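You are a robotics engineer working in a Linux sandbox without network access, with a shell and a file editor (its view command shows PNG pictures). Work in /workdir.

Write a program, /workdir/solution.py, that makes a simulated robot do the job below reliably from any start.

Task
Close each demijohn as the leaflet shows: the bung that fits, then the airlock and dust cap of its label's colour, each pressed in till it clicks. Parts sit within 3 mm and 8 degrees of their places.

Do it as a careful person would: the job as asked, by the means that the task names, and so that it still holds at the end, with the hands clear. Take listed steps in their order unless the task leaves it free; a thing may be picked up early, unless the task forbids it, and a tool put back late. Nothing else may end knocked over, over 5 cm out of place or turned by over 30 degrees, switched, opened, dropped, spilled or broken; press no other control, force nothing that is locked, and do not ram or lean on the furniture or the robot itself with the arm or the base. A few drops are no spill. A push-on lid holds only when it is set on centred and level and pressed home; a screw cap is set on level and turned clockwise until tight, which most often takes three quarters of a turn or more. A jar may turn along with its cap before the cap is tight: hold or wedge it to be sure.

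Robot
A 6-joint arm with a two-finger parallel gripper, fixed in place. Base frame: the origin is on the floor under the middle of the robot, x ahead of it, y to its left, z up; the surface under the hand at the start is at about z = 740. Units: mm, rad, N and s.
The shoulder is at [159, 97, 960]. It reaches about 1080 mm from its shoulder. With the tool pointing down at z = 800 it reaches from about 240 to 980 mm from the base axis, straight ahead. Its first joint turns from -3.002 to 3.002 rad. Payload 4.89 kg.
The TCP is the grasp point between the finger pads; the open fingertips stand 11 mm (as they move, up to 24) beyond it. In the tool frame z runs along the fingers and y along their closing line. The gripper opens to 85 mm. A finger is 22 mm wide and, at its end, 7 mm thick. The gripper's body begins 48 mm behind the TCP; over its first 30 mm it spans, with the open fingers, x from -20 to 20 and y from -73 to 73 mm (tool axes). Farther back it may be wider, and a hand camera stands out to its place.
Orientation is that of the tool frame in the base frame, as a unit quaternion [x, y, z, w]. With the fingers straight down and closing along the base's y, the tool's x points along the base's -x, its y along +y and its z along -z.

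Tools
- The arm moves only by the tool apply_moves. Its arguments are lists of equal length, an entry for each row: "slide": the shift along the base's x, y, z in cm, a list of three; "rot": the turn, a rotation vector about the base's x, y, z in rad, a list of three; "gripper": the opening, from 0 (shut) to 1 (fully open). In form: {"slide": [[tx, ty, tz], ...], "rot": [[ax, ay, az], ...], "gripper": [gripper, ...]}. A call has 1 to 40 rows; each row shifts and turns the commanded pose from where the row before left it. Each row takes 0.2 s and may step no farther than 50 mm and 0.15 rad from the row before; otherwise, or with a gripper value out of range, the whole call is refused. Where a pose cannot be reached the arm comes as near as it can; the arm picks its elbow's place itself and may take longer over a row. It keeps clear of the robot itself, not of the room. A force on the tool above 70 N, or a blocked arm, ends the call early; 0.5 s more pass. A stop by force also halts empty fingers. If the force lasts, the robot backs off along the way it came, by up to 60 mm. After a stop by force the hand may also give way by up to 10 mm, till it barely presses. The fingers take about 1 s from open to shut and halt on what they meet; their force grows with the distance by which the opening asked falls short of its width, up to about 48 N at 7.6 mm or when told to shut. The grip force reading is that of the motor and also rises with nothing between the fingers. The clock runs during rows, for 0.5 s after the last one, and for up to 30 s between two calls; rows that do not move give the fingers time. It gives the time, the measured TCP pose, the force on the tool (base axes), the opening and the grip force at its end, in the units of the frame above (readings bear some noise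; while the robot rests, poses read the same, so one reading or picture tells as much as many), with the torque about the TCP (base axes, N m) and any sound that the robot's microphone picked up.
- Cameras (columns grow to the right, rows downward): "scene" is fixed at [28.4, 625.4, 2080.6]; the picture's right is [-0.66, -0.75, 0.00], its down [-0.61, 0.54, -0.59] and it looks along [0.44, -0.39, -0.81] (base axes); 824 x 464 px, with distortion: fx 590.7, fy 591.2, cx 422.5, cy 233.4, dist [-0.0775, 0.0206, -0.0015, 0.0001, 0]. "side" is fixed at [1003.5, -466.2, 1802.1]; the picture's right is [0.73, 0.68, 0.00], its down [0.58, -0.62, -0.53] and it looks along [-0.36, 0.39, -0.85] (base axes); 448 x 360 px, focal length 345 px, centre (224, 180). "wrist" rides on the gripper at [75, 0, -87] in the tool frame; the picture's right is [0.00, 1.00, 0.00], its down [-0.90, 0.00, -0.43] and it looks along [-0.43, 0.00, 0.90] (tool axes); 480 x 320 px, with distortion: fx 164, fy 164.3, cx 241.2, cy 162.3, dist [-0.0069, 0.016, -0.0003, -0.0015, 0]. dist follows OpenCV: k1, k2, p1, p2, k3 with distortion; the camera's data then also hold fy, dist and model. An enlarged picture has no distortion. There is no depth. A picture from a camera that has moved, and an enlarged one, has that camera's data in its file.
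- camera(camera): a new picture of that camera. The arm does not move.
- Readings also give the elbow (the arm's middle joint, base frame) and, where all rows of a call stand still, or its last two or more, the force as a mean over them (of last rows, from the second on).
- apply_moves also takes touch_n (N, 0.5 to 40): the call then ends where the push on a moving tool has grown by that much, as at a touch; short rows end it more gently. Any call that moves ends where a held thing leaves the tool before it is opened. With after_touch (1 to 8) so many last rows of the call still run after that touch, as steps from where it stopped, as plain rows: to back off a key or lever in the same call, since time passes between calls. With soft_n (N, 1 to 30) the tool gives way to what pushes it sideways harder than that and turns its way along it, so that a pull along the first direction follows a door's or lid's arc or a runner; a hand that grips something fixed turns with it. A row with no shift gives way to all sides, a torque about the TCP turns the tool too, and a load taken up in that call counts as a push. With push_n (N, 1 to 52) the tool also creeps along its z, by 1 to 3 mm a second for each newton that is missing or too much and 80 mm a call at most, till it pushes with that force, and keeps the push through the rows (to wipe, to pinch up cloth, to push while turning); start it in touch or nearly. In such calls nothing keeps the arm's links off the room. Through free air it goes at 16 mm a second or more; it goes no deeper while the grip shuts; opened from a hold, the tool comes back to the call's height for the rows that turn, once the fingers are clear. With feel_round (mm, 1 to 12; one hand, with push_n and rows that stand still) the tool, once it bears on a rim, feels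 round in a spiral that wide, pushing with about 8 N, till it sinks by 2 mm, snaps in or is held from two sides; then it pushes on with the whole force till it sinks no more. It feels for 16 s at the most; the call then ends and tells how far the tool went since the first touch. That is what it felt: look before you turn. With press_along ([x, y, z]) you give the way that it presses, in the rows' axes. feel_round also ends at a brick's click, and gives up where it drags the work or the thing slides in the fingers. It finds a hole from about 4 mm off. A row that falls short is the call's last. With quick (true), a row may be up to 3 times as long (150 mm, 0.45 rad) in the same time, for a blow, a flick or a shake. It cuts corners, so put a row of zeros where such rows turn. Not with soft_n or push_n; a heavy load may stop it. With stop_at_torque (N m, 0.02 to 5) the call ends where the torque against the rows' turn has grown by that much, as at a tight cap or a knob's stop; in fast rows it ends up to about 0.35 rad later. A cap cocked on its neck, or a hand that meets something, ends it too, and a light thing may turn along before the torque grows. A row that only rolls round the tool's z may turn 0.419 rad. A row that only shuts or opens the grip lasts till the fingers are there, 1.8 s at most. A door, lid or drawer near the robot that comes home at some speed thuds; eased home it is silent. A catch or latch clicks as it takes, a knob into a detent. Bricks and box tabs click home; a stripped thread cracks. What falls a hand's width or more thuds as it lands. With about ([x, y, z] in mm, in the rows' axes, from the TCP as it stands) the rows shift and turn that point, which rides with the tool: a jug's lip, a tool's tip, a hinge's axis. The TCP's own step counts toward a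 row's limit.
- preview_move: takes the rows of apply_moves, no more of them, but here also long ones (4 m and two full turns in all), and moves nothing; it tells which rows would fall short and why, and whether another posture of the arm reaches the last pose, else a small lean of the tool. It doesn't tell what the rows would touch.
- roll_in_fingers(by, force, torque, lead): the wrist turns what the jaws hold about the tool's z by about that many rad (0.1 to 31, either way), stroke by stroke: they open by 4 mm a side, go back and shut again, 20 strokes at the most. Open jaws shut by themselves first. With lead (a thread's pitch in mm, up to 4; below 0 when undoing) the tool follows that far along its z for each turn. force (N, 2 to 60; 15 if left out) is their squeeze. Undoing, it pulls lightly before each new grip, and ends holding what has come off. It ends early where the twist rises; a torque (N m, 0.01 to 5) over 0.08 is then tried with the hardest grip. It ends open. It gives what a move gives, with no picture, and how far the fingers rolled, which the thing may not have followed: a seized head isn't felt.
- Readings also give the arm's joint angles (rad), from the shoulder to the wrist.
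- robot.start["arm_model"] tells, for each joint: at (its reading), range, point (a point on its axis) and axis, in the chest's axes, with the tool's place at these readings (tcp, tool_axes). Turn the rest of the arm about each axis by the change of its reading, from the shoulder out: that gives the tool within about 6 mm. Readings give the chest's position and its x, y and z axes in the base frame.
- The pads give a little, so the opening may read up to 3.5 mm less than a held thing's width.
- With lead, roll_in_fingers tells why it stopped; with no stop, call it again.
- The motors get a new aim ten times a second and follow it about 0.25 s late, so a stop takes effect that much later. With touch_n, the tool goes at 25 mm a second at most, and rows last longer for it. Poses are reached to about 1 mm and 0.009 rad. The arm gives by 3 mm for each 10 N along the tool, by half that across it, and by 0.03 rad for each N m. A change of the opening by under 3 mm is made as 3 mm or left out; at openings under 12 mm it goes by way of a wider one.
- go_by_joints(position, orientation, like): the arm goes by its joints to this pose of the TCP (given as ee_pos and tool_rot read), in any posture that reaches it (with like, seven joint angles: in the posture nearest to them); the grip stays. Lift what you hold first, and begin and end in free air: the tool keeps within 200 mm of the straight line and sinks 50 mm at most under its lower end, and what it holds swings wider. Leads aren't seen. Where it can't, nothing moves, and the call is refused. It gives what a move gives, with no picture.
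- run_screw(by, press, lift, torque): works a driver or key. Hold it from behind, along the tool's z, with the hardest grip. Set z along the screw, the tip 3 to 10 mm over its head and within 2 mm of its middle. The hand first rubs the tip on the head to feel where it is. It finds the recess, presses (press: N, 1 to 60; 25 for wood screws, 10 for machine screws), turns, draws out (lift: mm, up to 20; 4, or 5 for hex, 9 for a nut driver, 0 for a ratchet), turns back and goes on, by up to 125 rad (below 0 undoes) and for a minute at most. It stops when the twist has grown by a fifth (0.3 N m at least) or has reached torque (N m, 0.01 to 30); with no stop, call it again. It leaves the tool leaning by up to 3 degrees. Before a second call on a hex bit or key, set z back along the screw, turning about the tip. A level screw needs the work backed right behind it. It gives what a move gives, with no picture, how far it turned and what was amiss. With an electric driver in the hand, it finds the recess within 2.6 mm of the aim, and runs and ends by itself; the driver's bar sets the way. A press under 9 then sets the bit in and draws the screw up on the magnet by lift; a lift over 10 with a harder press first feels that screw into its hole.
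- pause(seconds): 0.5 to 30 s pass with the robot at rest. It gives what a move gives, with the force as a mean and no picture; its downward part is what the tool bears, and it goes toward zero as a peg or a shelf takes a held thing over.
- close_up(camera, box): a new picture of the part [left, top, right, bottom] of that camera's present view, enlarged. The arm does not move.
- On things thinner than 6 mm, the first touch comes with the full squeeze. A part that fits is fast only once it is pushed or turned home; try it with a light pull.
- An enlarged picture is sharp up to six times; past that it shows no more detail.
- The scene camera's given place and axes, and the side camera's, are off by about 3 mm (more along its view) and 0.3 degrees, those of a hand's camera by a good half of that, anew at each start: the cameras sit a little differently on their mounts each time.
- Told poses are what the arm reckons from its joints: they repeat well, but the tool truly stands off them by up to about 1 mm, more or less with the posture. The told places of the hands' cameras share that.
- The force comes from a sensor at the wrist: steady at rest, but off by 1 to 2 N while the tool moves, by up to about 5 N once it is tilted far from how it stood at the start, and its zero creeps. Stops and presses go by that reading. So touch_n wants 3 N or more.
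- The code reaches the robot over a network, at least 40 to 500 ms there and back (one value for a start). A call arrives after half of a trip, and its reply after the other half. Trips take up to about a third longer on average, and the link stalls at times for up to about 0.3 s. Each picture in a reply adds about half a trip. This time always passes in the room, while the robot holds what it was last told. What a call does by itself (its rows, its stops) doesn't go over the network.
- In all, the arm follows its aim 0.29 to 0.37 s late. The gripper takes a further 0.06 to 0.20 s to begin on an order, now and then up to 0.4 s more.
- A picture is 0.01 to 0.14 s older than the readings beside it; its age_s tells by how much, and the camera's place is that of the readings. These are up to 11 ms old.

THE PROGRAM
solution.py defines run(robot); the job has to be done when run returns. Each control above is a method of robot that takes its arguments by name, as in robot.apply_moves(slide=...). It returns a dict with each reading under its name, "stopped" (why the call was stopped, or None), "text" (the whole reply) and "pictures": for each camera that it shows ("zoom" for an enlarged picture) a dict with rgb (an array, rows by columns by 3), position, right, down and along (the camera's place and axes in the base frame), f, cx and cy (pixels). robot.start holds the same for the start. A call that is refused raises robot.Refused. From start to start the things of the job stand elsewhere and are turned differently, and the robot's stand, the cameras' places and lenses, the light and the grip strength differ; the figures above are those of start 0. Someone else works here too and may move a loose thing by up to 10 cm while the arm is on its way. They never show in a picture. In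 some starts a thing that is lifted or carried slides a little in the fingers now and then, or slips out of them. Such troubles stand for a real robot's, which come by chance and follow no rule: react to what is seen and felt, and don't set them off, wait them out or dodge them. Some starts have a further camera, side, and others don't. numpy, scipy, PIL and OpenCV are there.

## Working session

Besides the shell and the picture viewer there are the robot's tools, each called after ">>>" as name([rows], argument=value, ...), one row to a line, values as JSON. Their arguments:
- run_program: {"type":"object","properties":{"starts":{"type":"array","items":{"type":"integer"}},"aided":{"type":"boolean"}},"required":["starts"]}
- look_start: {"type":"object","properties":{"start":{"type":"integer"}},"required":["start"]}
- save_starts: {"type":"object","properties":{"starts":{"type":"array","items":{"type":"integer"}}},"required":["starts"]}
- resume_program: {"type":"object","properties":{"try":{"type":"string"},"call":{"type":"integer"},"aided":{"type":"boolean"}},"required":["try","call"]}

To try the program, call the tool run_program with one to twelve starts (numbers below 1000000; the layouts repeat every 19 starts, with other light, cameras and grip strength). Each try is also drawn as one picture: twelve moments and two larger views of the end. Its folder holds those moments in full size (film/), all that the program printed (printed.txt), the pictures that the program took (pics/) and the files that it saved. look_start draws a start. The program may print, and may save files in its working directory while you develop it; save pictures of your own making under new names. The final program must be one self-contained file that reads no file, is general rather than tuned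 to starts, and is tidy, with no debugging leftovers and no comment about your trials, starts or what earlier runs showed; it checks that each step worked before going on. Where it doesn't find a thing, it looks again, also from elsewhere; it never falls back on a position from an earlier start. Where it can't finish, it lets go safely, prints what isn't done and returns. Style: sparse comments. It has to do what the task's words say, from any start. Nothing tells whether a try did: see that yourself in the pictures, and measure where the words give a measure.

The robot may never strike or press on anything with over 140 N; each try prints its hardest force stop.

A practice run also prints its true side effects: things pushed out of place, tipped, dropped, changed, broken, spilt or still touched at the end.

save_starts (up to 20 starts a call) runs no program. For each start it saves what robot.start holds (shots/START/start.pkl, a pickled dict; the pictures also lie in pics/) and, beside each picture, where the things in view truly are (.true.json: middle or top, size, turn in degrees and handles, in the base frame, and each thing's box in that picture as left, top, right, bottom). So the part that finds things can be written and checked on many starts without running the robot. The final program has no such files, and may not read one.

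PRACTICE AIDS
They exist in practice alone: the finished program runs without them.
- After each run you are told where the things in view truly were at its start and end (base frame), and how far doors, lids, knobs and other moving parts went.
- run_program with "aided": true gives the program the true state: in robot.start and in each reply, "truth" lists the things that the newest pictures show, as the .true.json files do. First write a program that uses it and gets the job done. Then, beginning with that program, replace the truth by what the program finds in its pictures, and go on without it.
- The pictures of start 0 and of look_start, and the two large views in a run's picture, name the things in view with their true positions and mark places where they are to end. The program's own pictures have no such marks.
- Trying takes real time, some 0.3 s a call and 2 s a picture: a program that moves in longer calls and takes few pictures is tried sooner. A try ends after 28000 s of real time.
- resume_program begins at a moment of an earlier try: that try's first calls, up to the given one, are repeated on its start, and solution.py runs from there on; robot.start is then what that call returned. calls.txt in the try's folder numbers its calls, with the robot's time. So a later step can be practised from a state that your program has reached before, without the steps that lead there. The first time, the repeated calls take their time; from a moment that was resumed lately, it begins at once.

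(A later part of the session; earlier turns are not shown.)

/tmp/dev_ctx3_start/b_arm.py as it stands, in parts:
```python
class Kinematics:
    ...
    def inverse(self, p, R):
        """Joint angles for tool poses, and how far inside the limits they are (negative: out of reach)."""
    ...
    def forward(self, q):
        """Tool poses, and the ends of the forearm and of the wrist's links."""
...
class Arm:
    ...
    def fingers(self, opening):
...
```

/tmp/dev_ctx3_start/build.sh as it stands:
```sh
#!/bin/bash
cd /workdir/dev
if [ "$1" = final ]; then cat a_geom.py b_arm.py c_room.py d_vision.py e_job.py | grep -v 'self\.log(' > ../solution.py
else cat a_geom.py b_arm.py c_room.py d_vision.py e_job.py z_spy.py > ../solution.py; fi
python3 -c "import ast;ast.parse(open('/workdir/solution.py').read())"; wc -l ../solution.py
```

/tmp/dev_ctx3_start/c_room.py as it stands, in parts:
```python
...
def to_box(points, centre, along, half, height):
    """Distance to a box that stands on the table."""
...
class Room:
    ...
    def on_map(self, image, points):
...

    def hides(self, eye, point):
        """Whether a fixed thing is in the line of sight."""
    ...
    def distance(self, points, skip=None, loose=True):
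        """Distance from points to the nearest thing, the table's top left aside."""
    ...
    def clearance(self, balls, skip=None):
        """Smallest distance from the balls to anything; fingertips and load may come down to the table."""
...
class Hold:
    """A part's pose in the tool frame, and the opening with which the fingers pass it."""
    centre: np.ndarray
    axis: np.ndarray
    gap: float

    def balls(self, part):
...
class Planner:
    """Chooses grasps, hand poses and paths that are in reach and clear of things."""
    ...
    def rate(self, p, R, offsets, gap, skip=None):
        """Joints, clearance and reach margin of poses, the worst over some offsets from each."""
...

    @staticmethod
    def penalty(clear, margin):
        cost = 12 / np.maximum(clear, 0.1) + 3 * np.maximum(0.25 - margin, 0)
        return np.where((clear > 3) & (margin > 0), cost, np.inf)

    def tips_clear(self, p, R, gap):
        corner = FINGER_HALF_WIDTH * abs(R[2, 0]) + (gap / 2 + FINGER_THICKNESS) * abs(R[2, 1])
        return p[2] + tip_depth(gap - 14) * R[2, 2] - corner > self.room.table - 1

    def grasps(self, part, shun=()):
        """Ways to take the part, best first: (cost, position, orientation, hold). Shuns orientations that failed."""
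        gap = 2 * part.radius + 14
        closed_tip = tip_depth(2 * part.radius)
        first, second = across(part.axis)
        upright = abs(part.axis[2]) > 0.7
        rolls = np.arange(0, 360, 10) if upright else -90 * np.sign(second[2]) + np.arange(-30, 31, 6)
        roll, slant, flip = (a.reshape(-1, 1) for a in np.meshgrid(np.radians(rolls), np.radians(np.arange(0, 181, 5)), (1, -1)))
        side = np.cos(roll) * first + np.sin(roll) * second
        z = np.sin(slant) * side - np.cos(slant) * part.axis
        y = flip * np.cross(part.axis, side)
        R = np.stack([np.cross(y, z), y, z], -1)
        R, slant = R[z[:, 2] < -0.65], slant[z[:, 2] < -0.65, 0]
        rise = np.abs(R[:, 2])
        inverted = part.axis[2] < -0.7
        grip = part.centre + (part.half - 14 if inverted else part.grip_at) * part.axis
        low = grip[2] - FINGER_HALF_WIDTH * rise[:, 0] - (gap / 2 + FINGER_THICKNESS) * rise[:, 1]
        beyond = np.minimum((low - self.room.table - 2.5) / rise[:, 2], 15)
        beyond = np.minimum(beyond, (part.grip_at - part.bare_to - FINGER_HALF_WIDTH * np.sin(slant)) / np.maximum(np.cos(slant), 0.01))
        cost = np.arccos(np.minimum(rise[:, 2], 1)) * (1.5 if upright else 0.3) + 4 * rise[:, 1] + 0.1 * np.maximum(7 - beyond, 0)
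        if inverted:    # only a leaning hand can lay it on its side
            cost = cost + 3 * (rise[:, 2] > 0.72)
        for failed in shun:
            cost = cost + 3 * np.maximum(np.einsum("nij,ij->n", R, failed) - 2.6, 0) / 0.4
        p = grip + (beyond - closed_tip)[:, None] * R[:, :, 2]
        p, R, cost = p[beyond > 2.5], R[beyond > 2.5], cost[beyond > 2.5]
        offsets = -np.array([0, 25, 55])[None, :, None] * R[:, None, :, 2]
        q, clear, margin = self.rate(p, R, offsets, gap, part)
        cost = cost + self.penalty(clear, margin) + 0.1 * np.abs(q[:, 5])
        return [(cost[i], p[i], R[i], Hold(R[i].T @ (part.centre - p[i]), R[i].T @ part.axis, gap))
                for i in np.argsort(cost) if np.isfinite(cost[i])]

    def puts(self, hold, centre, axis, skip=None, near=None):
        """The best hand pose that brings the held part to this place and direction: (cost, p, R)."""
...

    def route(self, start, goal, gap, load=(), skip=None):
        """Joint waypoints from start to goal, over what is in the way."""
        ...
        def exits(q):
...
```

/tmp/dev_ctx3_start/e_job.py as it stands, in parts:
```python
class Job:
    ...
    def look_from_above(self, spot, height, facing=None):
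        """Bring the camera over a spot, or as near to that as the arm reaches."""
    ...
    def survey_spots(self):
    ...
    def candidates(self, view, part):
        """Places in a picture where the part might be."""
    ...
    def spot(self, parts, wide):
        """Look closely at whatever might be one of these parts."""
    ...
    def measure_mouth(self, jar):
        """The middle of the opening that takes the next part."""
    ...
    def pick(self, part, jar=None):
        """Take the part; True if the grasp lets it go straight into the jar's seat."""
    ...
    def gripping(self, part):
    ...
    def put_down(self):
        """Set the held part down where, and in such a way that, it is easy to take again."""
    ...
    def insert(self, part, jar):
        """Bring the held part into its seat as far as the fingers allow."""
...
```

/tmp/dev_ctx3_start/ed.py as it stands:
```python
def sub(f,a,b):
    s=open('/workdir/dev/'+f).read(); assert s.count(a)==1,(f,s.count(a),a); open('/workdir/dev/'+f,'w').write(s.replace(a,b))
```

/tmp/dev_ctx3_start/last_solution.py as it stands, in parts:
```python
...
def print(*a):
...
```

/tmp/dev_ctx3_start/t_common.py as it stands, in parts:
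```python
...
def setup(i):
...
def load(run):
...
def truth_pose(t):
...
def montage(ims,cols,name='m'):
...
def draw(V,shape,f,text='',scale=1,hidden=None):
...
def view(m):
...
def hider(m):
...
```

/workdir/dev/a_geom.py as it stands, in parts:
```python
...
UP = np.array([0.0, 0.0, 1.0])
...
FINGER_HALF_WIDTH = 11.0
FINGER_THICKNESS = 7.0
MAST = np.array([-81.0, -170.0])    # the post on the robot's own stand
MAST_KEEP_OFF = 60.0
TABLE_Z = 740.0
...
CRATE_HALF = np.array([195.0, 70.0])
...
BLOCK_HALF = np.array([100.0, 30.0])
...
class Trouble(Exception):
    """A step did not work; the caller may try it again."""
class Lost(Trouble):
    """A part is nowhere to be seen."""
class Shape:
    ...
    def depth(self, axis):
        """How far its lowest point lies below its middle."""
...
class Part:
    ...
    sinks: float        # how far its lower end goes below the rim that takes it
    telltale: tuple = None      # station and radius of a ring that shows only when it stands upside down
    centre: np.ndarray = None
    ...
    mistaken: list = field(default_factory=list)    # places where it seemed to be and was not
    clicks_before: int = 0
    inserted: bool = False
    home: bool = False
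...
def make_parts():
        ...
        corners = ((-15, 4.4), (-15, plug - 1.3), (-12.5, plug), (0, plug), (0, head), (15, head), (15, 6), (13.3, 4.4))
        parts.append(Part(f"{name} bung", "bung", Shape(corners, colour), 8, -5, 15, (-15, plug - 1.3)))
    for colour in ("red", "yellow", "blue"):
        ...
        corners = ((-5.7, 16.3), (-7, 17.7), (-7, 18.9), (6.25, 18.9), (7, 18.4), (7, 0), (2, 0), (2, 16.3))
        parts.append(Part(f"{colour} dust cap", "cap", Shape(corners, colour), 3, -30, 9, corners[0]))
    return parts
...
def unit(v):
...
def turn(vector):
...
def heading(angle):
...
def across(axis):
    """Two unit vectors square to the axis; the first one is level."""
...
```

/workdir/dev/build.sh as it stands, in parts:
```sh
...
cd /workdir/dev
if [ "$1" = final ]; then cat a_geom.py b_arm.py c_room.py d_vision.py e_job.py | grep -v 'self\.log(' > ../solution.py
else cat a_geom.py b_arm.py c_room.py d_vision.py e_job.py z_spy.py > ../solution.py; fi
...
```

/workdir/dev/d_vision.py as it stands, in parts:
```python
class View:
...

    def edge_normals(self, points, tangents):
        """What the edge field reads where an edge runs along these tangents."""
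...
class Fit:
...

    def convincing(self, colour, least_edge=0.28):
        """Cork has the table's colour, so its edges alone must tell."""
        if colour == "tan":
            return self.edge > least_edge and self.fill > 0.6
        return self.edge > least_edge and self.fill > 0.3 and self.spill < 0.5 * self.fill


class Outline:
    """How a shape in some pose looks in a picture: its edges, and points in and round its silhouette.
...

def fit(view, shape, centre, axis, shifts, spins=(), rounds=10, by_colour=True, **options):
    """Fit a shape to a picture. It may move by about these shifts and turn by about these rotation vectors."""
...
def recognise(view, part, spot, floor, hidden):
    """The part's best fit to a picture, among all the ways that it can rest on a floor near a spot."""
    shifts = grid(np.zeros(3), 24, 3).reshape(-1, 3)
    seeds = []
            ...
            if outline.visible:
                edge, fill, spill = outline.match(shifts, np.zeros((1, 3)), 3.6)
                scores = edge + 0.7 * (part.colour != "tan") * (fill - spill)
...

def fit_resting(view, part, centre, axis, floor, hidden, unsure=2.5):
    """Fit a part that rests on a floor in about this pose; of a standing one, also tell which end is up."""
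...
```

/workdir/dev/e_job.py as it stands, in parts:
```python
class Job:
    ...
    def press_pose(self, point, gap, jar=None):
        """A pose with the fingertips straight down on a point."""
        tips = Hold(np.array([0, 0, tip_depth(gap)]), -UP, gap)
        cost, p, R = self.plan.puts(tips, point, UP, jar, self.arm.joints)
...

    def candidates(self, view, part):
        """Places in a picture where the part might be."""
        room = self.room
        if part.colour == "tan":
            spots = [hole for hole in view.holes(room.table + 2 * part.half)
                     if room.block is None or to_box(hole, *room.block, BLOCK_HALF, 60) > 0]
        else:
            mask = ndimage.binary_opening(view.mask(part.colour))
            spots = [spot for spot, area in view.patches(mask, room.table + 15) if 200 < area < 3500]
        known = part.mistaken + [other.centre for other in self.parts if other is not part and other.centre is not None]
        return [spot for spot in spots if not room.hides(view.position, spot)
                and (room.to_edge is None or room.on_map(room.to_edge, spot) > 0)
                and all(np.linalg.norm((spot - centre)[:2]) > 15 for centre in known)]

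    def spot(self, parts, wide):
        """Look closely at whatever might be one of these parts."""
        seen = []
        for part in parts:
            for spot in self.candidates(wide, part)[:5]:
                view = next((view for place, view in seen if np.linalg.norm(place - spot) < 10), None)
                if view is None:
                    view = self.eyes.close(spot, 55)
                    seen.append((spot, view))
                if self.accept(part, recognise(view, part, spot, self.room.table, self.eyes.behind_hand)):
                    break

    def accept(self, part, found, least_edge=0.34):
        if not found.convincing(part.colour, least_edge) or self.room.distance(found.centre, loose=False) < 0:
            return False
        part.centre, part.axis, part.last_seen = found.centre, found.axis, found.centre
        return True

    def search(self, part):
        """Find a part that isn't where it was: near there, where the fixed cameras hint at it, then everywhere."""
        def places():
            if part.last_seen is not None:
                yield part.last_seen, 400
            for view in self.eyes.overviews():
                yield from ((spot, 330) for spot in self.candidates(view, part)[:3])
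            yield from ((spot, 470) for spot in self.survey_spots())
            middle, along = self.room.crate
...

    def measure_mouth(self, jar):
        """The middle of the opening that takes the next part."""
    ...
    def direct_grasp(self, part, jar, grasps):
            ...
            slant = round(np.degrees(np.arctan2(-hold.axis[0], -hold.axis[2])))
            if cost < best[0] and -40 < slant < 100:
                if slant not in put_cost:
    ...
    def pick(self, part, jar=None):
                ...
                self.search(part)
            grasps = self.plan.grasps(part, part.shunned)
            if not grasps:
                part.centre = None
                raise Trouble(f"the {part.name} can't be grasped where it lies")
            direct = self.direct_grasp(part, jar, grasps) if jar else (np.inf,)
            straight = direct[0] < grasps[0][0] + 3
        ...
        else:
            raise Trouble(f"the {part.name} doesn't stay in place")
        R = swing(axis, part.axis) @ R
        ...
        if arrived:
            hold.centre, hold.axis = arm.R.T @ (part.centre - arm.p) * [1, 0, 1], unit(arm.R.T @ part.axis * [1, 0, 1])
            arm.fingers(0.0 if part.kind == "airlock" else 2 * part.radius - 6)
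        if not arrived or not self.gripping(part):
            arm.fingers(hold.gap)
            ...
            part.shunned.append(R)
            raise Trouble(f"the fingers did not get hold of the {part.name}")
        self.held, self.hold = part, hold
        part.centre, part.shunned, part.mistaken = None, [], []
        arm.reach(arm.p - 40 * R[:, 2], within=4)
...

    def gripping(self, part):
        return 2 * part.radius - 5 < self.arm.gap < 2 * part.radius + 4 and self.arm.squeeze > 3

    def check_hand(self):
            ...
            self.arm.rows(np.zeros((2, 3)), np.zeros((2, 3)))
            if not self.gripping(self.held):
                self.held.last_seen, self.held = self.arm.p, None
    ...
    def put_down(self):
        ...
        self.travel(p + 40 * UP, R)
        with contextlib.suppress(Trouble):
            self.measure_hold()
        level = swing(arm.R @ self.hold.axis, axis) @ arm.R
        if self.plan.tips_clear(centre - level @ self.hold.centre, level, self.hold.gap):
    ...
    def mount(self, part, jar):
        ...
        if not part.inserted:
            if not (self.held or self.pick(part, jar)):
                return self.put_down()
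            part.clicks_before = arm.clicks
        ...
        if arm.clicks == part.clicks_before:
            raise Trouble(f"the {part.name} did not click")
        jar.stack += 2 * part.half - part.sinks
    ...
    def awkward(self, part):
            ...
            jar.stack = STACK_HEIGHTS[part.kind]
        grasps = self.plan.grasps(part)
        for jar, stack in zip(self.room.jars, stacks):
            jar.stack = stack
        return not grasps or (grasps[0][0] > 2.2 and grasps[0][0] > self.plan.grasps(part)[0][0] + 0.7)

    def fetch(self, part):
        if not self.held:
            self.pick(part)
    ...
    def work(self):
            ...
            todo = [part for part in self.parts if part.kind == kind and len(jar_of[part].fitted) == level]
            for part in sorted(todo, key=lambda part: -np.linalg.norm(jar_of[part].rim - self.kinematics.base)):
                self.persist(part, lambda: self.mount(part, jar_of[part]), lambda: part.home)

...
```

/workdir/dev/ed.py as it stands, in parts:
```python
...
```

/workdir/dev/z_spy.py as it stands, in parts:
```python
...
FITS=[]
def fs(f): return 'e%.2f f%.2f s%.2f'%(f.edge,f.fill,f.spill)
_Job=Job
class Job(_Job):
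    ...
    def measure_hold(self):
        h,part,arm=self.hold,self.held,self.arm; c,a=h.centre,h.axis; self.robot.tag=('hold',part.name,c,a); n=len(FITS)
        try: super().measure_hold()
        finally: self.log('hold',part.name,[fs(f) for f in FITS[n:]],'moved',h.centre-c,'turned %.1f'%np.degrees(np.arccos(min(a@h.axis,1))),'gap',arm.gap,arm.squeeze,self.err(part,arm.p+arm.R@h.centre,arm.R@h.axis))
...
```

```bash
cd /workdir; cat > dev/t_r3.py <<'E'
exec(open('/workdir/dev/t_common.py').read())
parts={p.name:p for p in make_parts()}; part=parts['cork bung']
M=load('014_start8')
for i in (129,159,184,128):
    m=M[i]; V=view(m); H=hider(m); ray=V.axes@np.r_[(V.size/2-V.centre)/V.focal,1]; spot=V.position+ray*(m['table']+15-V.position[2])/ray[2]
    tc,ta=truth_pose(m['truth']['cork bung']); print(i,'true off',tc-spot,ta)
    for blur,step,n in ((3.6,3,20),(2.4,2,20),(2.4,2,30),(3.6,2,30)):
        shifts=grid(np.zeros(3),24,step).reshape(-1,3); seeds=[]
        for d in heading(np.arange(n)*2*np.pi/n):
            for axis in resting_axes(part,d):
                mid=V.behind(spot,m['table']+part.shape.depth(axis)); o=Outline(V,part.shape,mid,axis,H,count=150)
                e,_,_=o.match(shifts,np.zeros((1,3)),blur); seeds.append((e.max(),mid+shifts[e.argmax()],axis))
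        seeds.sort(key=lambda s:-s[0]); print(blur,step,n,[(round(float(s[0]),2),round(float(np.linalg.norm((s[1]-tc)[:2])),1),int(np.degrees(np.arccos(s[2]@(ta*[-1,-1,1]))))) for s in seeds[:6]])
E
python3 dev/t_r3.py
```

```text
129 true off [ -8.63 -15.6    1.02] [ 0.63 -0.73  0.28]
3.6 3 20 [(0.3, 6.1, 20), (0.29, 6.1, 159), (0.27, 6.3, 73), (0.26, 7.2, 16), (0.24, 10.7, 163), (0.24, 6.4, 77)]
2.4 2 20 [(0.32, 1.0, 145), (0.31, 4.9, 159), (0.29, 4.9, 20), (0.29, 8.3, 16), (0.29, 6.2, 163), (0.25, 9.4, 147)]
2.4 2 30 [(0.32, 1.0, 145), (0.31, 4.9, 159), (0.29, 4.9, 20), (0.28, 8.3, 163), (0.27, 2.9, 16), (0.26, 8.3, 19)]
3.6 2 30 [(0.3, 5.2, 20), (0.29, 4.9, 159), (0.28, 8.3, 19), (0.27, 1.0, 145), (0.25, 2.9, 16), (0.25, 9.4, 147)]
159 true off [-16.82 -11.17   1.02] [ 0.63 -0.73  0.28]
3.6 3 20 [(0.26, 3.7, 20), (0.26, 5.2, 145), (0.24, 9.1, 16), (0.24, 10.0, 147), (0.24, 38.3, 113), (0.23, 4.6, 159)]
2.4 2 20 [(0.31, 1.2, 145), (0.28, 7.9, 16), (0.26, 4.7, 20), (0.26, 10.3, 163), (0.25, 5.0, 159), (0.25, 9.2, 147)]
2.4 2 30 [(0.31, 1.2, 145), (0.26, 4.7, 20), (0.26, 7.9, 163), (0.25, 5.0, 159), (0.25, 37.2, 123), (0.24, 2.7, 16)]
3.6 2 30 [(0.27, 4.7, 20), (0.26, 1.2, 145), (0.26, 7.9, 19), (0.26, 39.2, 123), (0.25, 2.7, 16), (0.24, 37.2, 113)]
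184 true off [-20.24 -10.86   1.02] [ 0.63 -0.73  0.28]
3.6 3 20 [(0.25, 3.3, 20), (0.25, 10.0, 147), (0.24, 5.1, 145), (0.23, 12.8, 16), (0.23, 6.7, 73), (0.22, 12.8, 163)]
2.4 2 20 [(0.28, 0.9, 145), (0.26, 8.6, 147), (0.25, 7.5, 16), (0.24, 9.8, 163), (0.24, 3.3, 20), (0.23, 4.8, 159)]
2.4 2 30 [(0.28, 0.9, 145), (0.26, 3.3, 147), (0.24, 3.3, 20), (0.24, 3.3, 16), (0.24, 3.7, 163), (0.23, 4.8, 159)]
3.6 2 30 [(0.25, 3.3, 20), (0.25, 0.9, 145), (0.25, 7.1, 67), (0.24, 40.6, 123), (0.24, 3.3, 147), (0.24, 7.2, 71)]
128 true off [-20.45 -10.62   1.02] [ 0.63 -0.73  0.28]
3.6 3 20 [(0.26, 5.1, 145), (0.26, 9.9, 147), (0.25, 5.8, 73), (0.25, 12.7, 16), (0.24, 3.8, 20), (0.23, 12.7, 163)]
2.4 2 20 [(0.31, 1.3, 145), (0.28, 8.5, 147), (0.27, 9.7, 163), (0.26, 7.3, 16), (0.25, 4.5, 159), (0.23, 3.3, 20)]
2.4 2 30 [(0.31, 1.3, 145), (0.26, 3.4, 163), (0.25, 4.5, 159), (0.25, 3.1, 147), (0.24, 3.3, 16), (0.23, 3.3, 20)]
3.6 2 30 [(0.26, 1.2, 145), (0.25, 7.4, 67), (0.25, 3.3, 20), (0.24, 7.4, 71), (0.24, 40.9, 123), (0.24, 10.2, 147)]
```

```bash
cd /workdir; python3 - <<'E'
import sys; sys.path.insert(0,'/workdir/dev')
from ed import sub
sub('d_vision.py','grid(np.zeros(3), 24, 3)','grid(np.zeros(3), 24, 2)')
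sub('d_vision.py','np.zeros((1, 3)), 3.6)','np.zeros((1, 3)), 2.4)')
sub('d_vision.py','hidden, unsure=2.5)','hidden, unsure=2)')
E
cat > dev/t_h1.py <<'E'
exec(open('/workdir/dev/t_common.py').read())
parts={p.name:p for p in make_parts()}
ims=[]
for run in ('013_start14','013_start3','014_start0','014_start5','014_start8','014_start17'):
    M=load(run); n=0
    for i,m in enumerate(M):
        if m['tag'][0]!='hold' or m['tag'][1] not in('rubber bung','silicone bung') or m['tag'][1] not in m['truth']: continue
        if M[i-1]['tag'][:2]==m['tag'][:2] and M[i-2]['tag'][:2]==m['tag'][:2]: continue
        part=parts[m['tag'][1]]; V=view(m); H=hider(m); R=m['R']; c=m['p']+R@m['tag'][2]; a=R@m['tag'][3]; y=R[:,1]; w=unit(np.cross(a,y))
        tc,_=truth_pose(m['truth'][part.name]); ray=unit(c-V.position); k=min(m['gap']/(2*part.radius),1)
        s=f"{run} {i} {part.name[:4]} k{k:.2f} "
        for sy,sw in ((1,1),(k,1),(k,1/k**.5),(k,1/k)):
            S=np.eye(3)+(sy-1)*np.outer(y,y)+(sw-1)*np.outer(w,w)
            f=fit(V,part.shape,c,a,np.array([2*np.cross(ray,y),3*ray,.7*y]),[0.05*y],by_colour=False,hidden=H,squash=S); d=f.centre-tc
            s+='| e%.2f ray%5.1f side%5.1f '%(f.edge,d@ray,d@np.cross(ray,y))
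        print(s,'f%.2f s%.2f'%(f.fill,f.spill),flush=True)
E
python3 dev/t_h1.py
```

```text
013_start14 30 sili k0.90 | e0.52 ray  2.2 side  0.6 | e0.57 ray -0.1 side  0.6 | e0.50 ray  3.4 side  0.7 | e0.44 ray  8.1 side  0.7  f0.91 s0.01
013_start14 36 rubb k0.91 | e0.50 ray  2.4 side -0.3 | e0.50 ray -0.8 side -0.5 | e0.44 ray  2.1 side -0.4 | e0.40 ray  5.0 side -0.2  f0.96 s0.02
013_start3 26 sili k0.90 | e0.40 ray  3.4 side -1.4 | e0.48 ray -0.1 side -1.7 | e0.46 ray  1.7 side -1.7 | e0.42 ray  3.8 side -1.6  f0.73 s0.12
013_start3 29 rubb k0.93 | e0.45 ray  1.8 side -1.0 | e0.53 ray  0.3 side -1.1 | e0.49 ray  2.4 side -1.0 | e0.43 ray  5.0 side -0.9  f0.96 s0.01
014_start0 37 rubb k0.94 | e0.46 ray  3.9 side  0.3 | e0.50 ray  0.7 side  0.3 | e0.45 ray  3.2 side  0.3 | e0.41 ray  6.5 side  0.3  f0.96 s0.01
014_start0 97 rubb k0.94 | e0.38 ray  3.4 side  1.3 | e0.39 ray  3.0 side  1.2 | e0.40 ray  3.8 side  1.3 | e0.41 ray  4.3 side  1.3  f0.84 s0.00
014_start8 86 rubb k0.93 | e0.35 ray -6.0 side -0.2 | e0.38 ray  1.2 side  0.1 | e0.40 ray  1.6 side  0.0 | e0.42 ray  2.2 side -0.0  f0.87 s0.01
014_start8 87 rubb k0.93 | e0.29 ray -3.9 side -0.3 | e0.34 ray  1.3 side -0.0 | e0.36 ray  1.8 side -0.1 | e0.39 ray  2.3 side -0.1  f0.82 s0.05
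014_start17 77 sili k0.89 | e0.33 ray  2.0 side  0.3 | e0.36 ray  2.1 side  0.3 | e0.40 ray  3.1 side  0.4 | e0.41 ray  3.7 side  0.3  f0.30 s0.97
014_start17 78 sili k0.89 | e0.34 ray  1.7 side -0.0 | e0.37 ray  1.8 side -0.1 | e0.40 ray  2.9 side -0.0 | e0.41 ray  3.7 side -0.0  f0.34 s0.97
```

```bash
cd /workdir; cat > /tmp/p3.py <<'E'
import sys; sys.path.insert(0,'/workdir/dev')
from ed import sub
sub('d_vision.py','''    def edge_normals(self''','''    def bumps(self, z):
        """Places at height z where light and shade stand out from the even wood, the plainest first."""
        span = 2 * int(13 * self.focal[0] / (self.position[2] - z)) + 3
        even = cv2.medianBlur((self.value * 255).astype(np.uint8), 2 * span + 1) / 255
        contrast = cv2.GaussianBlur(np.minimum(np.abs(self.value - even) / (even + 0.05), 0.3), (0, 0), span / 3)
        peaks = (contrast == cv2.dilate(contrast, np.ones((span, span)))) & (contrast > 0.05)
        spots = [spot for spot, _ in self.patches(peaks & (cv2.blur(self.mask("tan"), (span, span)) > 0.7), z)]
        return sorted(spots, key=lambda spot: -self.sample(contrast, spot[None])[0])

    def edge_normals(self''')
sub('d_vision.py','''    def convincing(self, colour, least_edge=0.28):
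        """Cork has the table's colour, so its edges alone must tell."""
        if colour == "tan":
            return self.edge > least_edge and self.fill > 0.6
        return self.edge > least_edge and self.fill > 0.3 and self.spill < 0.5 * self.fill
''','''    def convincing(self, colour, least_edge=0.28):
        """Cork has the table's colour, so its edges alone must tell; the bungs' colours are common in a room."""
        if colour == "tan":
            return self.edge > max(least_edge, self.echo + 0.13) and self.fill > 0.6
        if colour in ("white", "orange"):
            least_edge = max(least_edge, self.echo + 0.13 + 0.5 * self.spill)
        return self.edge > least_edge and self.fill > 0.3 and self.spill < 0.5 * self.fill
''')
E
python3 /tmp/p3.py
cat > dev/t_b1.py <<'E'
exec(open('/workdir/dev/t_common.py').read())
ims=[]
for run,st in (('014_start8',8),('014_start17',17),('014_start5',5),('014_start0',0),('013_start3',3),('013_start14',14)):
    M=load(run); s,K,room,parts,o,u,v=setup(st); n=0; last=None
    for i,m in enumerate(M):
        t=m['truth'].get('cork bung')
        if m['tag'][0]!='wide' or not t or t['centre'][2]>770 or m['pic']['position'][2]>1500: continue
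        V=view(m); tc=np.array(t['centre']); 
        if not V.shows(V.project(tc),12) or room.hides(V.position,tc): continue
        if last is not None and any(np.linalg.norm(l-V.position)<20 for l in last): continue
        last=(last or [])+[V.position]
        for p in parts: p.centre=np.array(m['truth'][p.name]['centre']) if p.name in m['truth'] and p.name!='cork bung' else None
        B=V.bumps(755); G=[b for b in B if room.distance(b)>10 and not room.hides(V.position,b) and np.linalg.norm((b-o)[:2])<520]
        d=[np.linalg.norm((b-tc)[:2]) for b in G]
        print(run,i,'tilt',t['tilt'],len(B),len(G),'rank',int(np.argmin(d)) if d else None,'d %.0f'%min(d,default=-1))
        if t['tilt']>1 and len(ims)<12:
            im=draw(V,None,None,f'{run} {i}')
            for k,b in enumerate(G): cv2.putText(im,str(k),tuple(V.project(b).astype(int).tolist()),0,0.5,(255,0,255),2)
            ims.append(im)
montage(ims,3)
E
python3 dev/t_b1.py
```

```text
014_start8 4 tilt 0 6 1 rank 0 d 19
014_start8 10 tilt 0 7 1 rank 0 d 14
014_start8 95 tilt 74 6 5 rank 1 d 14
014_start8 123 tilt 74 2 1 rank 0 d 21
014_start17 4 tilt 0 5 1 rank 0 d 14
014_start17 19 tilt 0 4 1 rank 0 d 241
014_start17 39 tilt 0 2 1 rank 0 d 18
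014_start17 59 tilt 0 5 2 rank 0 d 20
014_start17 69 tilt 0 3 1 rank 0 d 17
014_start17 74 tilt 0 5 0 rank None d -1
014_start17 91 tilt 180 3 1 rank 0 d 13
014_start5 4 tilt 0 6 1 rank 0 d 13
014_start5 23 tilt 0 8 5 rank 3 d 26
014_start5 27 tilt 0 4 2 rank 0 d 17
014_start5 29 tilt 0 1 1 rank 0 d 18
014_start5 34 tilt 0 4 2 rank 0 d 16
014_start0 9 tilt 0 9 1 rank 0 d 13
014_start0 13 tilt 0 5 1 rank 0 d 24
014_start0 39 tilt 0 7 2 rank 0 d 17
014_start0 106 tilt 180 1 0 rank None d -1
013_start3 4 tilt 0 8 1 rank 0 d 18
013_start3 11 tilt 0 6 1 rank 0 d 18
013_start14 4 tilt 0 7 2 rank 0 d 2
013_start14 7 tilt 0 7 2 rank 0 d 20
```

View /workdir/my/m.png

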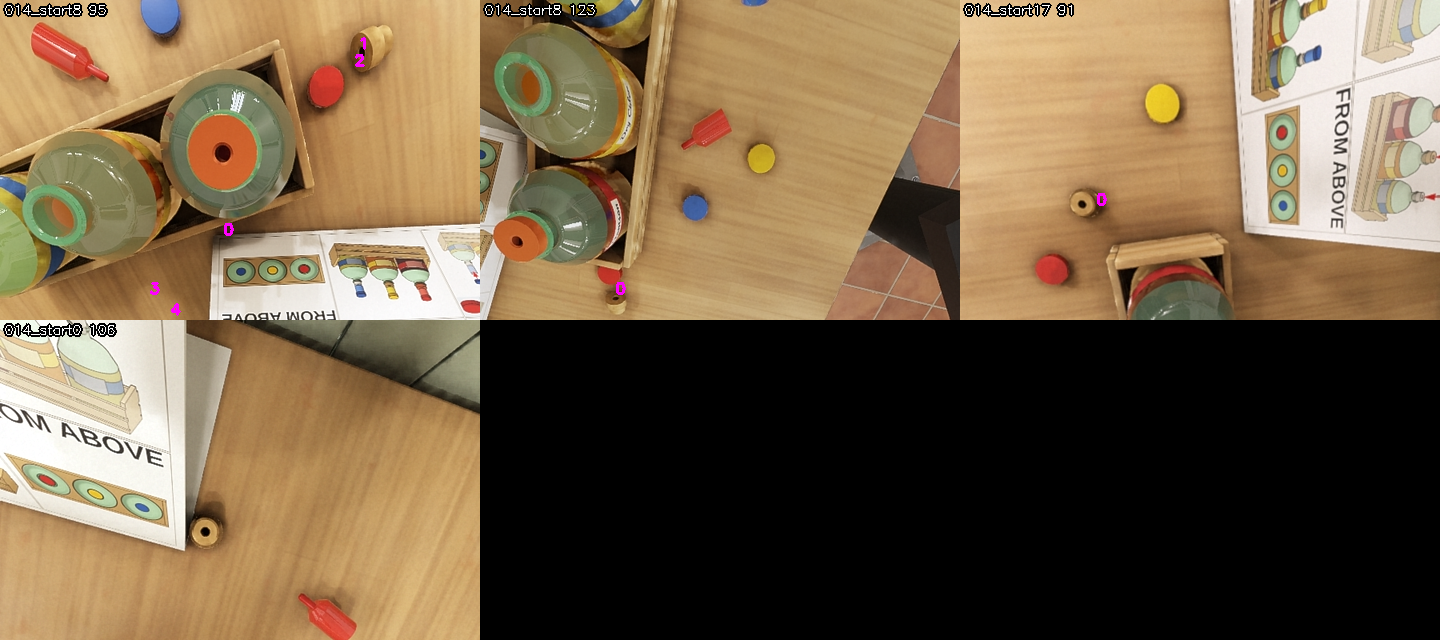

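```bash
cd /workdir; cat > /tmp/p4.py <<'E'
import sys; sys.path.insert(0,'/workdir/dev')
from ed import sub
sub('d_vision.py','grid(np.zeros(3), 24, 2)','grid(np.zeros(3), 28, 2)')
s=open('/workdir/dev/c_room.py').read()
a=s.index('    def grasps(self'); b=s.index('    def puts(self')
s=s[:a]+'''    @staticmethod
    def approaches(part):
        """Hand orientations that fit a part, their slants from its axis, and which of them take it by its ends."""
        first, second = across(part.axis)
        lying = abs(part.axis[2]) < 0.7
        rolls = -90 * np.sign(second[2]) + np.arange(-48, 49, 6) if lying else np.arange(0, 360, 10)
        slants = np.r_[np.arange(0, 181, 5), [-90] * lying]
        roll, slant, flip = (a.reshape(-1, 1) for a in np.meshgrid(np.radians(rolls), np.radians(slants), (1, -1)))
        by_ends, slant = slant < 0, np.abs(slant)
        side = np.cos(roll) * first + np.sin(roll) * second
        z = np.sin(slant) * side - np.cos(slant) * part.axis
        y = flip * np.where(by_ends, part.axis, np.cross(part.axis, side))
        usable = (z[:, 2] < -0.65) & (np.abs(y[:, 2]) < 0.51)
        return np.stack([np.cross(y, z), y, z], -1)[usable], slant[usable, 0], by_ends[usable, 0]

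    def grasps(self, part):
        """Ways to take the part, best first: (cost, position, orientation, hold)."""
        R, slant, by_ends = self.approaches(part)
        width = 2 * np.where(by_ends, part.half, part.radius)
        rise = np.abs(R[:, 2])
        inverted = part.axis[2] < -0.7
        grip = part.centre + np.where(by_ends, 0, part.half - 14 if inverted else part.grip_at)[:, None] * part.axis
        low = grip[:, 2] - FINGER_HALF_WIDTH * rise[:, 0] - ((width + PLAY) / 2 + FINGER_THICKNESS) * rise[:, 1]
        beyond = np.minimum((low - self.room.table - 2.5) / rise[:, 2], 15)
        bare = (part.grip_at - part.bare_to - FINGER_HALF_WIDTH * np.sin(slant)) / np.maximum(np.cos(slant), 0.01)
        beyond = np.minimum(beyond, bare)
        cost = np.arccos(np.minimum(rise[:, 2], 1)) * (1.5 if abs(part.axis[2]) > 0.7 else 0.3)
        cost += 4 * rise[:, 1] + 0.1 * np.maximum(7 - beyond, 0) + 2.5 * by_ends
        if inverted:    # only a leaning hand can lay it on its side
            cost += 3 * (rise[:, 2] > 0.72)
        for failed in part.shunned:
            cost += 7.5 * np.maximum(np.einsum("nij,ij->n", R, failed) - 2.6, 0)
        found = []
        for aside in (0, -5, 5):    # off the pads' middle only where nothing else fits
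            p = grip + (beyond - tip_depth(width))[:, None] * R[:, :, 2] + aside * R[:, :, 0]
            for span in np.unique(width):
                chosen = np.flatnonzero((beyond > 2.5) & (width == span))
                offsets = -np.array([0, 25, 55])[None, :, None] * R[chosen, None, :, 2]
                q, clear, margin = self.rate(p[chosen], R[chosen], offsets, span + PLAY, part)
                total = cost[chosen] + self.penalty(clear, margin) + 0.1 * np.abs(q[:, 5]) + 0.1 * abs(aside)
                found += [(value, p[i], R[i], Hold(R[i].T @ (part.centre - p[i]), R[i].T @ part.axis, span))
                          for value, i in zip(total, chosen) if np.isfinite(value)]
            if found and not aside:
                break
        return sorted(found, key=lambda grasp: grasp[0])

'''+s[b:]
a=s.index('    def route(self')
s=s[:a]+'''    def exits(self, q, loaded):
        """Short ways from a pose into free air, as TCP places; of each list the first that is clear will do."""
        p, R, _ = self.arm.forward(q)
        inward = -unit((p - self.arm.base) * [1, 1, 0])
        for back, rise in itertools.product((0, 70), (50, 110, 170, 240, 320)):
            out = p - back * R[:, 2]
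            yield [[out] * (back > 0) + [out + rise * UP + pull * inward] for pull in (0, 50, 110, 180)]
        if loaded and self.room.over_crate(p):
            crate, back = self.room.crate[0], self.room.back
            for side, height in itertools.product((-1, 1), (105, 150, 210)):
                beside = [p + (side * off - (p - crate) @ back) * back for off in (130, 170, 220)]
                yield [[point, np.r_[point[:2], self.room.table + height]] for point in beside]

    def effort(self, chain, loaded):
        """The length of a way; with a load it counts more where a fall would do more harm."""
        if len(chain) < 2:
            return 0.0
        p = self.arm.forward(np.vstack([np.linspace(a, b, 12) for a, b in zip(chain, chain[1:])]))[0]
        weight = self.room.hazard((p[1:] + p[:-1]) / 2) if loaded else 1.0
        return (np.linalg.norm(np.diff(p, axis=0), axis=1) * weight).sum() + 20 * len(chain)

    def route(self, start, goal, gap, load=(), skip=None):
        """Joint waypoints from start to goal, round or over what is in the way."""
        loaded = len(load) > 0

        def leg(a, b):
            steps = int(np.abs(b - a).max() / 0.025) + 2
            return self.room.clearance(self.arm.balls(np.linspace(a, b, steps), gap, load), skip)

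        def chains(q):
            own, R = leg(q, q)[0], self.arm.forward(q)[1]
            found = [[q]]
            for ways in self.exits(q, loaded):
                for way in ways:
                    joints, margin = self.arm.inverse(np.array(way), R)
                    chain = [q, *joints]
                    if margin.min() > -0.02 and min(leg(a, b).min() for a, b in zip(chain, joints)) > min(own - 3, 12):
                        found.append(chain)
                        break
            return found, own

        (outs, own_start), (ins, own_goal) = chains(start), chains(goal)
        best, best_clear = None, 4.0
        for out, into in sorted(itertools.product(outs, ins), key=lambda ends: self.effort(ends[0] + ends[1][::-1], loaded)):
            clear = leg(out[-1], into[-1])
            ramp = 5.0 * np.arange(len(clear))
            first, last = min(own_start, clear[0]) - 2, min(own_goal, clear[-1]) - 2
            if (clear >= np.minimum(30, np.minimum(first + ramp, last + ramp[::-1]))).all():
                return out + into[::-1]
            if clear.min() > best_clear:
                best, best_clear = out + into[::-1], clear.min()
        if best is None:
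            raise Trouble("there is no clear way for the arm")
        return best


'''
open('/workdir/dev/c_room.py','w').write(s)
sub('c_room.py','''    """A part's pose in the tool frame, and the opening with which the fingers pass it."""
    centre: np.ndarray
    axis: np.ndarray
    gap: float
''','''    """A part's pose in the tool frame, and its width between the pads."""
    centre: np.ndarray
    axis: np.ndarray
    width: float

    @property
    def gap(self):
        return self.width + PLAY

    @property
    def by_ends(self):
        return abs(self.axis[1]) > 0.7
''')
sub('c_room.py','''    def hides(self''','''    def over_crate(self, points):
        return to_box(points, *self.crate, CRATE_HALF, 1000) < 25

    def hazard(self, points):
        """How bad it is to carry a part here: high up, over the demijohns, near the table's edge or far out."""
        height = np.maximum(points[..., 2] - self.table, 0) / 100
        edge = np.clip(1 - self.on_map(self.to_edge, points) / 160, 0, 1)
        far = np.clip(np.linalg.norm(points[..., :2], axis=-1) / 100 - 9, 0, 1)
        return 1 + height * (1 + 2 * self.over_crate(points) + 4 * edge + far)

    def hides(self''')
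sub('a_geom.py','FINGER_THICKNESS = 7.0\n','FINGER_THICKNESS = 7.0\nPLAY = 14.0                         # by which the fingers open wider than what they take\n')
sub('a_geom.py','''    telltale: tuple = None ''','''    soft: bool = False
    telltale: tuple = None ''')
sub('a_geom.py','8, -5, 15, (-15, plug - 1.3)))','8, -5, 15, name != "cork", corners[1]))')
sub('a_geom.py','3, -30, 9, corners[0]))','3, -30, 9, False, corners[0]))')
sub('a_geom.py','''    clicks_before: int = 0
''','''    blocked: bool = False       # no grasp was found for it since it was last held
    doubted: bool = False       # it was put down because it wasn't clear how it sat in the fingers
    clicks_before: int = 0
''')

J='e_job.py'
sub(J,'''        tips = Hold(np.array([0, 0, tip_depth(gap)]), -UP, gap)''','''        tips = Hold(np.array([0, 0, tip_depth(gap)]), -UP, gap - PLAY)''')
s=open('/workdir/dev/'+J).read()
a=s.index('    def candidates(self'); b=s.index('    def measure_mouth(self')
s=s[:a]+'''    def candidates(self, view, part):
        """Places in a picture where the part might be, the likeliest first."""
        room, bumps = self.room, []
        if part.colour == "tan":
            spots = [hole for hole in view.holes(room.table + 2 * part.half)
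                     if room.block is None or to_box(hole, *room.block, BLOCK_HALF, 60) > 0]
            if part.last_seen is not None:      # it may lie on its side, with no hole in view
                bumps = [bump for bump in view.bumps(room.table + 15) if room.distance(bump) > 10]
        else:
            mask = ndimage.binary_opening(view.mask(part.colour))
            spots = [spot for spot, area in view.patches(mask, room.table + 15) if 200 < area < 3500]
        if part.last_seen is not None:
            spots.sort(key=lambda spot: np.linalg.norm(spot - part.last_seen))
        known = part.mistaken + [other.centre for other in self.parts if other is not part and other.centre is not None]
        return [spot for spot in spots + bumps if not room.hides(view.position, spot)
                and (room.to_edge is None or room.on_map(room.to_edge, spot) > 0)
                and all(np.linalg.norm((spot - centre)[:2]) > 15 for centre in known)]

    def spot(self, parts, wide):
        """Look closely at whatever might be one of these parts."""
        seen = []
        for part in parts:
            for spot in self.candidates(wide, part)[:5]:
                view = next((view for place, view in seen if np.linalg.norm(place - spot) < 10), None)
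                if view is None:
                    view = self.eyes.close(spot, 55)
                    seen.append((spot, view))
                if self.accept(part, recognise(view, part, spot, self.room.table, self.eyes.behind_hand), 0.34):
                    break

    def accept(self, part, found, least_edge):
        if not found.convincing(part.colour, least_edge) or self.room.distance(found.centre, loose=False) < 0:
            return False
        part.centre, part.axis, part.last_seen = found.centre, found.axis, found.centre
        return True

    def search_places(self, part):
        """Where to look, and from how high: near where it was, where the fixed cameras hint at it, then everywhere."""
        middle, along = self.room.crate
        near = middle if part.last_seen is None else part.last_seen
        yield near, 400
        hints = [spot for view in self.eyes.overviews() for spot in self.candidates(view, part)[:3]]
        visited = []
        for spot in sorted(hints, key=lambda spot: np.linalg.norm(spot - near)):
            if all(np.linalg.norm(spot - other) > 60 for other in visited):
                visited.append(spot)
                yield spot, 330
        for spot in sorted(self.survey_spots(), key=lambda spot: np.linalg.norm(spot - near)):
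            yield spot, 470
        for a, b in ((-150, 260), (150, 130), (150, -300), (550, -250), (550, 150), (-150, -300), (-550, -250), (-550, 150)):
            yield middle + a * along + b * self.room.back, 380

    def search(self, part):
        """Find a part that isn't where it was."""
        for spot, height in self.search_places(part):
            with contextlib.suppress(Trouble):
                self.look_from_above(np.r_[spot[:2], self.room.table], height)
                wide = self.eyes.wide()
                self.room.block = find_block([wide], self.room.table) or self.room.block
                self.spot([part], wide)
            if part.centre is not None:
                return
        if not part.mistaken:
            raise Lost("it was not found")
        part.mistaken = []
        self.search(part)

    def locate(self, part):
        """Look at the part from just before the grasp."""
        view = self.eyes.close(part.centre, part.shape.size + 20)
        table, hidden = self.room.table, self.eyes.behind_hand
        if self.accept(part, fit_resting(view, part, part.centre, part.axis, table, hidden, 3), 0.3):
            return True
        place, part.centre = part.centre, None
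        for spot in [place] + self.candidates(view, part)[:2]:
            if self.accept(part, recognise(view, part, spot, table, hidden), 0.3):
                return True
        part.mistaken.append(place)
        return False

    def measure_hold(self):
        """See how the part sits in the fingers; False if that isn't clear."""
        arm, hold, part = self.arm, self.hold, self.held
        if not self.gripping(hold):
            raise Trouble("it has left the fingers")
        centre, axis = arm.p + arm.R @ hold.centre, arm.R @ hold.axis
        view = self.eyes.close(centre, part.shape.size + 10)
        ray, hinge = unit(centre - view.position), arm.R[:, 1]
        squash = np.eye(3) - part.soft * max(1 - arm.gap / hold.width, 0) * np.outer(hinge, hinge)

        def refit(angle, aside, along, spins, by_colour):
            shifts = np.array([aside * np.cross(ray, hinge), along * ray, 0.7 * hinge])
            return fit(view, part.shape, centre, turn(angle * hinge) @ axis, shifts, np.outer(spins, hinge), by_colour,
                       hidden=self.eyes.behind_hand, squash=squash)

        best = refit(0, 2, 0.4, [], False)
        stands_out = part.colour != "tan" and best.spill < 0.5

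        def merit(found):
            return found.score if stands_out else found.edge

        angles = [0] if best.edge > 0.4 else [0, -0.3, 0.3, -0.7, 0.7]
        slid = max((refit(angle, 4, 4, [0.12], stands_out) for angle in angles), key=merit)
        if merit(slid) > merit(best) + 0.08:
            best = slid
        if best.edge > 0.28:
            hold.centre, hold.axis = arm.R.T @ (best.centre - arm.p), arm.R.T @ best.axis
        return best.edge > 0.28

'''+s[b:]
open('/workdir/dev/'+J,'w').write(s)
sub('d_vision.py','spins=(), rounds=10, by_colour=True, **options)','spins=(), by_colour=True, rounds=10, **options)')
sub(J,'if cost < best[0] and -40 < slant < 100:','if cost < best[0] and -40 < slant < 100 and not hold.by_ends:')
sub(J,'''            grasps = self.plan.grasps(part, part.shunned)
            if not grasps:
                part.centre = None
                raise Trouble(f"the {part.name} can't be grasped where it lies")
''','''            grasps = self.plan.grasps(part)
            if not grasps:
                if part.blocked:
                    raise Lost("it can't be grasped where it lies")
                part.blocked, part.centre = True, None
                continue
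''')
sub(J,'''raise Trouble(f"the {part.name} doesn't stay in place")''','''raise Trouble("it doesn't stay in place")''')
sub(J,'''            hold.centre, hold.axis = arm.R.T @ (part.centre - arm.p) * [1, 0, 1], unit(arm.R.T @ part.axis * [1, 0, 1])
            arm.fingers(0.0 if part.kind == "airlock" else 2 * part.radius - 6)
        if not arrived or not self.gripping(part):''','''            hold.centre = arm.R.T @ (part.centre - arm.p) * [1, 0, 1]
            hold.axis = unit(arm.R.T @ part.axis * ([0, 1, 0] if hold.by_ends else [1, 0, 1]))
            arm.fingers(0.0 if part.kind == "airlock" and not hold.by_ends else hold.width - 6)
        if not arrived or not self.gripping(hold):''')
sub(J,'''raise Trouble(f"the fingers did not get hold of the {part.name}")''','''raise Trouble("the fingers did not get hold of it")''')
sub(J,'part.centre, part.shunned, part.mistaken = None, [], []','part.centre, part.shunned, part.mistaken, part.blocked = None, [], [], False')
sub(J,'''    def gripping(self, part):
        return 2 * part.radius - 5 < self.arm.gap < 2 * part.radius + 4 and self.arm.squeeze > 3''','''    def gripping(self, hold):
        return hold.width - 5 < self.arm.gap < hold.width + 4 and self.arm.squeeze > 3''')
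sub(J,'if not self.gripping(self.held):','if not self.gripping(self.hold):')
sub(J,'''        with contextlib.suppress(Trouble):
            self.measure_hold()
''','''        self.measure_hold()
''')
sub(J,'''                self.measure_hold()
                if (arm.R''','''                if not self.measure_hold() and not part.doubted:
                    part.doubted = True
                    return False
                if (arm.R''')
sub(J,'''            if not (self.held or self.pick(part, jar)):
                return self.put_down()''','''            if not (self.held or self.pick(part, jar)) or self.hold.by_ends:
                return self.put_down()''')
sub(J,'''raise Trouble(f"the {part.name} did not click")''','''raise Trouble("it did not click")''')
sub(J,'''            for part in sorted(todo, key=lambda part: -np.linalg.norm(jar_of[part].rim - self.kinematics.base)):
''','''            for part in 2 * sorted(todo, key=lambda part: -np.linalg.norm(jar_of[part].rim - self.kinematics.base)):
''')
sub('z_spy.py','try: super().measure_hold()','try: return super().measure_hold()')
sub('z_spy.py',"'e%.2f f%.2f s%.2f'%(f.edge,f.fill,f.spill)","'e%.2f f%.2f s%.2f x%.2f'%(f.edge,f.fill,f.spill,f.echo)")
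E
python3 /tmp/p4.py; dev/build.sh; cat dev/t_plan3.py
```

```text
1608 ../solution.py
from t_common import *
for i in range(19):
    s,K,room,parts,o,u,v=setup(i); P=Planner(K,room); out=[]; t0=time.time()
    for p in parts:
        res=[]
        for st in (0,{'bung':14,'airlock':64,'cap':69}[p.kind]):
            for j in room.jars: j.stack=st
            g=P.grasps(p)
            if g:
                q,cl,mg=P.rate(g[0][1][None],g[0][2][None],-np.array([0,25,55])[None,:,None]*g[0][2][None,None,:,2],g[0][3].gap,p)
            res.append((round(g[0][0],1),round(cl[0]),round(mg[0],2),round(np.degrees(np.arccos(-g[0][2][2,2])))) if g else None)
        if res[1] is None or res[1][0]>1.6: out.append(f"{p.name} uv=({(p.centre-o)@u:.0f},{(p.centre-o)@v:.0f}) r={np.linalg.norm((p.centre-K.base)[:2]):.0f} {[tuple(map(float,r)) if r else None for r in res]}")
    print(i,f'{time.time()-t0:.1f}s',*out,sep='\n    ')
```

```bash
cd /workdir; cat > dev/t_g1.py <<'E'
from t_common import *
import collections
rng=np.random.default_rng(1); tot=collections.Counter(); ok=collections.Counter()
for i in range(0,19,2):
    s,K,room,parts,o,u,v=setup(i); P=Planner(K,room)
    for trial in range(30):
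        p=parts[rng.integers(9)]; keep=(p.centre,p.axis)
        for j in room.jars: j.stack={'bung':0,'airlock':15,'cap':65}[p.kind]
        lying=p.kind=='airlock' or (p.kind=='bung' and rng.random()<0.6)
        d=heading(rng.uniform(0,6.3)) if lying else UP
        ax=resting_axes(p,d); ax=ax[rng.integers(len(ax))]
        # push the part against the crate from a random side
        w=rng.integers(4); n=[u,-u,v,-v][w]; t=np.cross(UP,n); c=o+n*(195 if w<2 else 70)+t*rng.uniform(-1,1)*(70 if w<2 else 195)
        if lying and rng.random()<0.6: ax=resting_axes(p,t*rng.choice([-1,1]))[0]
        ext=(p.shape.corners@[-(ax@n),np.sqrt(max(1-(ax@n)**2,0))]).max(); c=c+n*ext+p.shape.depth(ax)*UP
        if room.distance(c,p)<ext-0.5 : continue
        p.centre,p.axis=c,ax; t0=time.time(); g=P.grasps(p); key=(p.kind,'lying' if lying else 'up' if ax[2]>0 else 'inv',['end','end','far','near'][w])
        tot[key]+=1; ok[key]+=bool(g); p.centre,p.axis=keep
for k in sorted(tot): print(k,ok[k],tot[k])
E
cd dev; time python3 t_g1.py
```

```text
Traceback (most recent call last):
  File "/workdir/dev/t_g1.py", line 17, in <module>
    p.centre,p.axis=c,ax; t0=time.time(); g=P.grasps(p); key=(p.kind,'lying' if lying else 'up' if ax[2]>0 else 'inv',['end','end','far','near'][w])
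                                            ~~~~~~~~^^^
  File "<string>", line 183, in grasps
  File "<string>", line 172, in approaches
TypeError: can't multiply sequence by non-int of type 'numpy.bool'

real	0m0.412s
user	0m0.521s
sys	0m0.039s
```

```bash
cd /workdir/dev; python3 -c "
from ed import sub
sub('c_room.py','np.r_[np.arange(0, 181, 5), [-90] * lying]','np.r_[np.arange(0, 181, 5), [-90] if lying else []]')"; time python3 t_g1.py
```

```text
('airlock', 'lying', 'end') 43 49
('airlock', 'lying', 'far') 12 18
('airlock', 'lying', 'near') 32 35
('bung', 'inv', 'end') 11 12
('bung', 'inv', 'far') 6 6
('bung', 'inv', 'near') 7 9
('bung', 'lying', 'end') 18 20
('bung', 'lying', 'far') 9 16
('bung', 'lying', 'near') 7 12
('bung', 'up', 'end') 8 8
('bung', 'up', 'far') 5 5
('bung', 'up', 'near') 4 4
('cap', 'inv', 'end') 29 29
('cap', 'inv', 'far') 6 14
('cap', 'inv', 'near') 11 11
('cap', 'up', 'end') 23 24
('cap', 'up', 'far') 2 5
('cap', 'up', 'near') 12 13
real	1m3.154s
user	0m53.176s
sys	0m9.482s
```

```bash
cd /workdir; grep -h 'top at' runs/01[234]*/log.txt | awk '{print $NF}' | tr -d ']' | sort -n | tr '\n' ' '; echo; grep -h 'touch top' runs/01[234]*/log.txt | cut -d' ' -f6- | head -30
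```

```text
-0.6 -0.5 -0.5 -0.5 -0.5 -0.4 -0.3 -0.3 -0.2 -0.2 -0.2 -0.2 -0.1    0.1 
[ 0.1 -0.1  1.1] [0.4 1.  1.7]
[-0.4 -0.5  1. ] [0.4 0.8 1.7]
[ 0.2 -0.3  1.1] [-0.1  0.4  1.3]
[-0.3 -0.3  1.2] [0.6 0.3 1.4]
[-0.4  0.3  1.3] [1.2 0.8 1.2]
[ 0.2 -0.6  0.8] [0.3 0.  1.6]
[0.3 0.  0.9] [0.1 0.4 1. ]
[0.2 0.  0.7] [ 0.5 -0.4  1.2]
[-0.1  0.   1. ] [0.7 0.3 2.7]
[0.9 0.3 1.1] [-0.1 -0.4  0.1]
[0.6 0.3 1.1] [-0.4 -0.9  0.6]
[0.2 0.2 1.3] [-0.6 -0.4  1. ]
[0.8 0.  1.1] [-0.6 -1.3  0.8]
[-0.4 -0.   1.1] [0.1 0.4 0.1]
[ 0.3 -1.   1.1] [ 0.5 -0.3  1. ]
[-0.4 -0.2  1.1] [0.  0.2 1.1]
[-0.   0.1  1.4] [-0.5  0.4  0.3]
```

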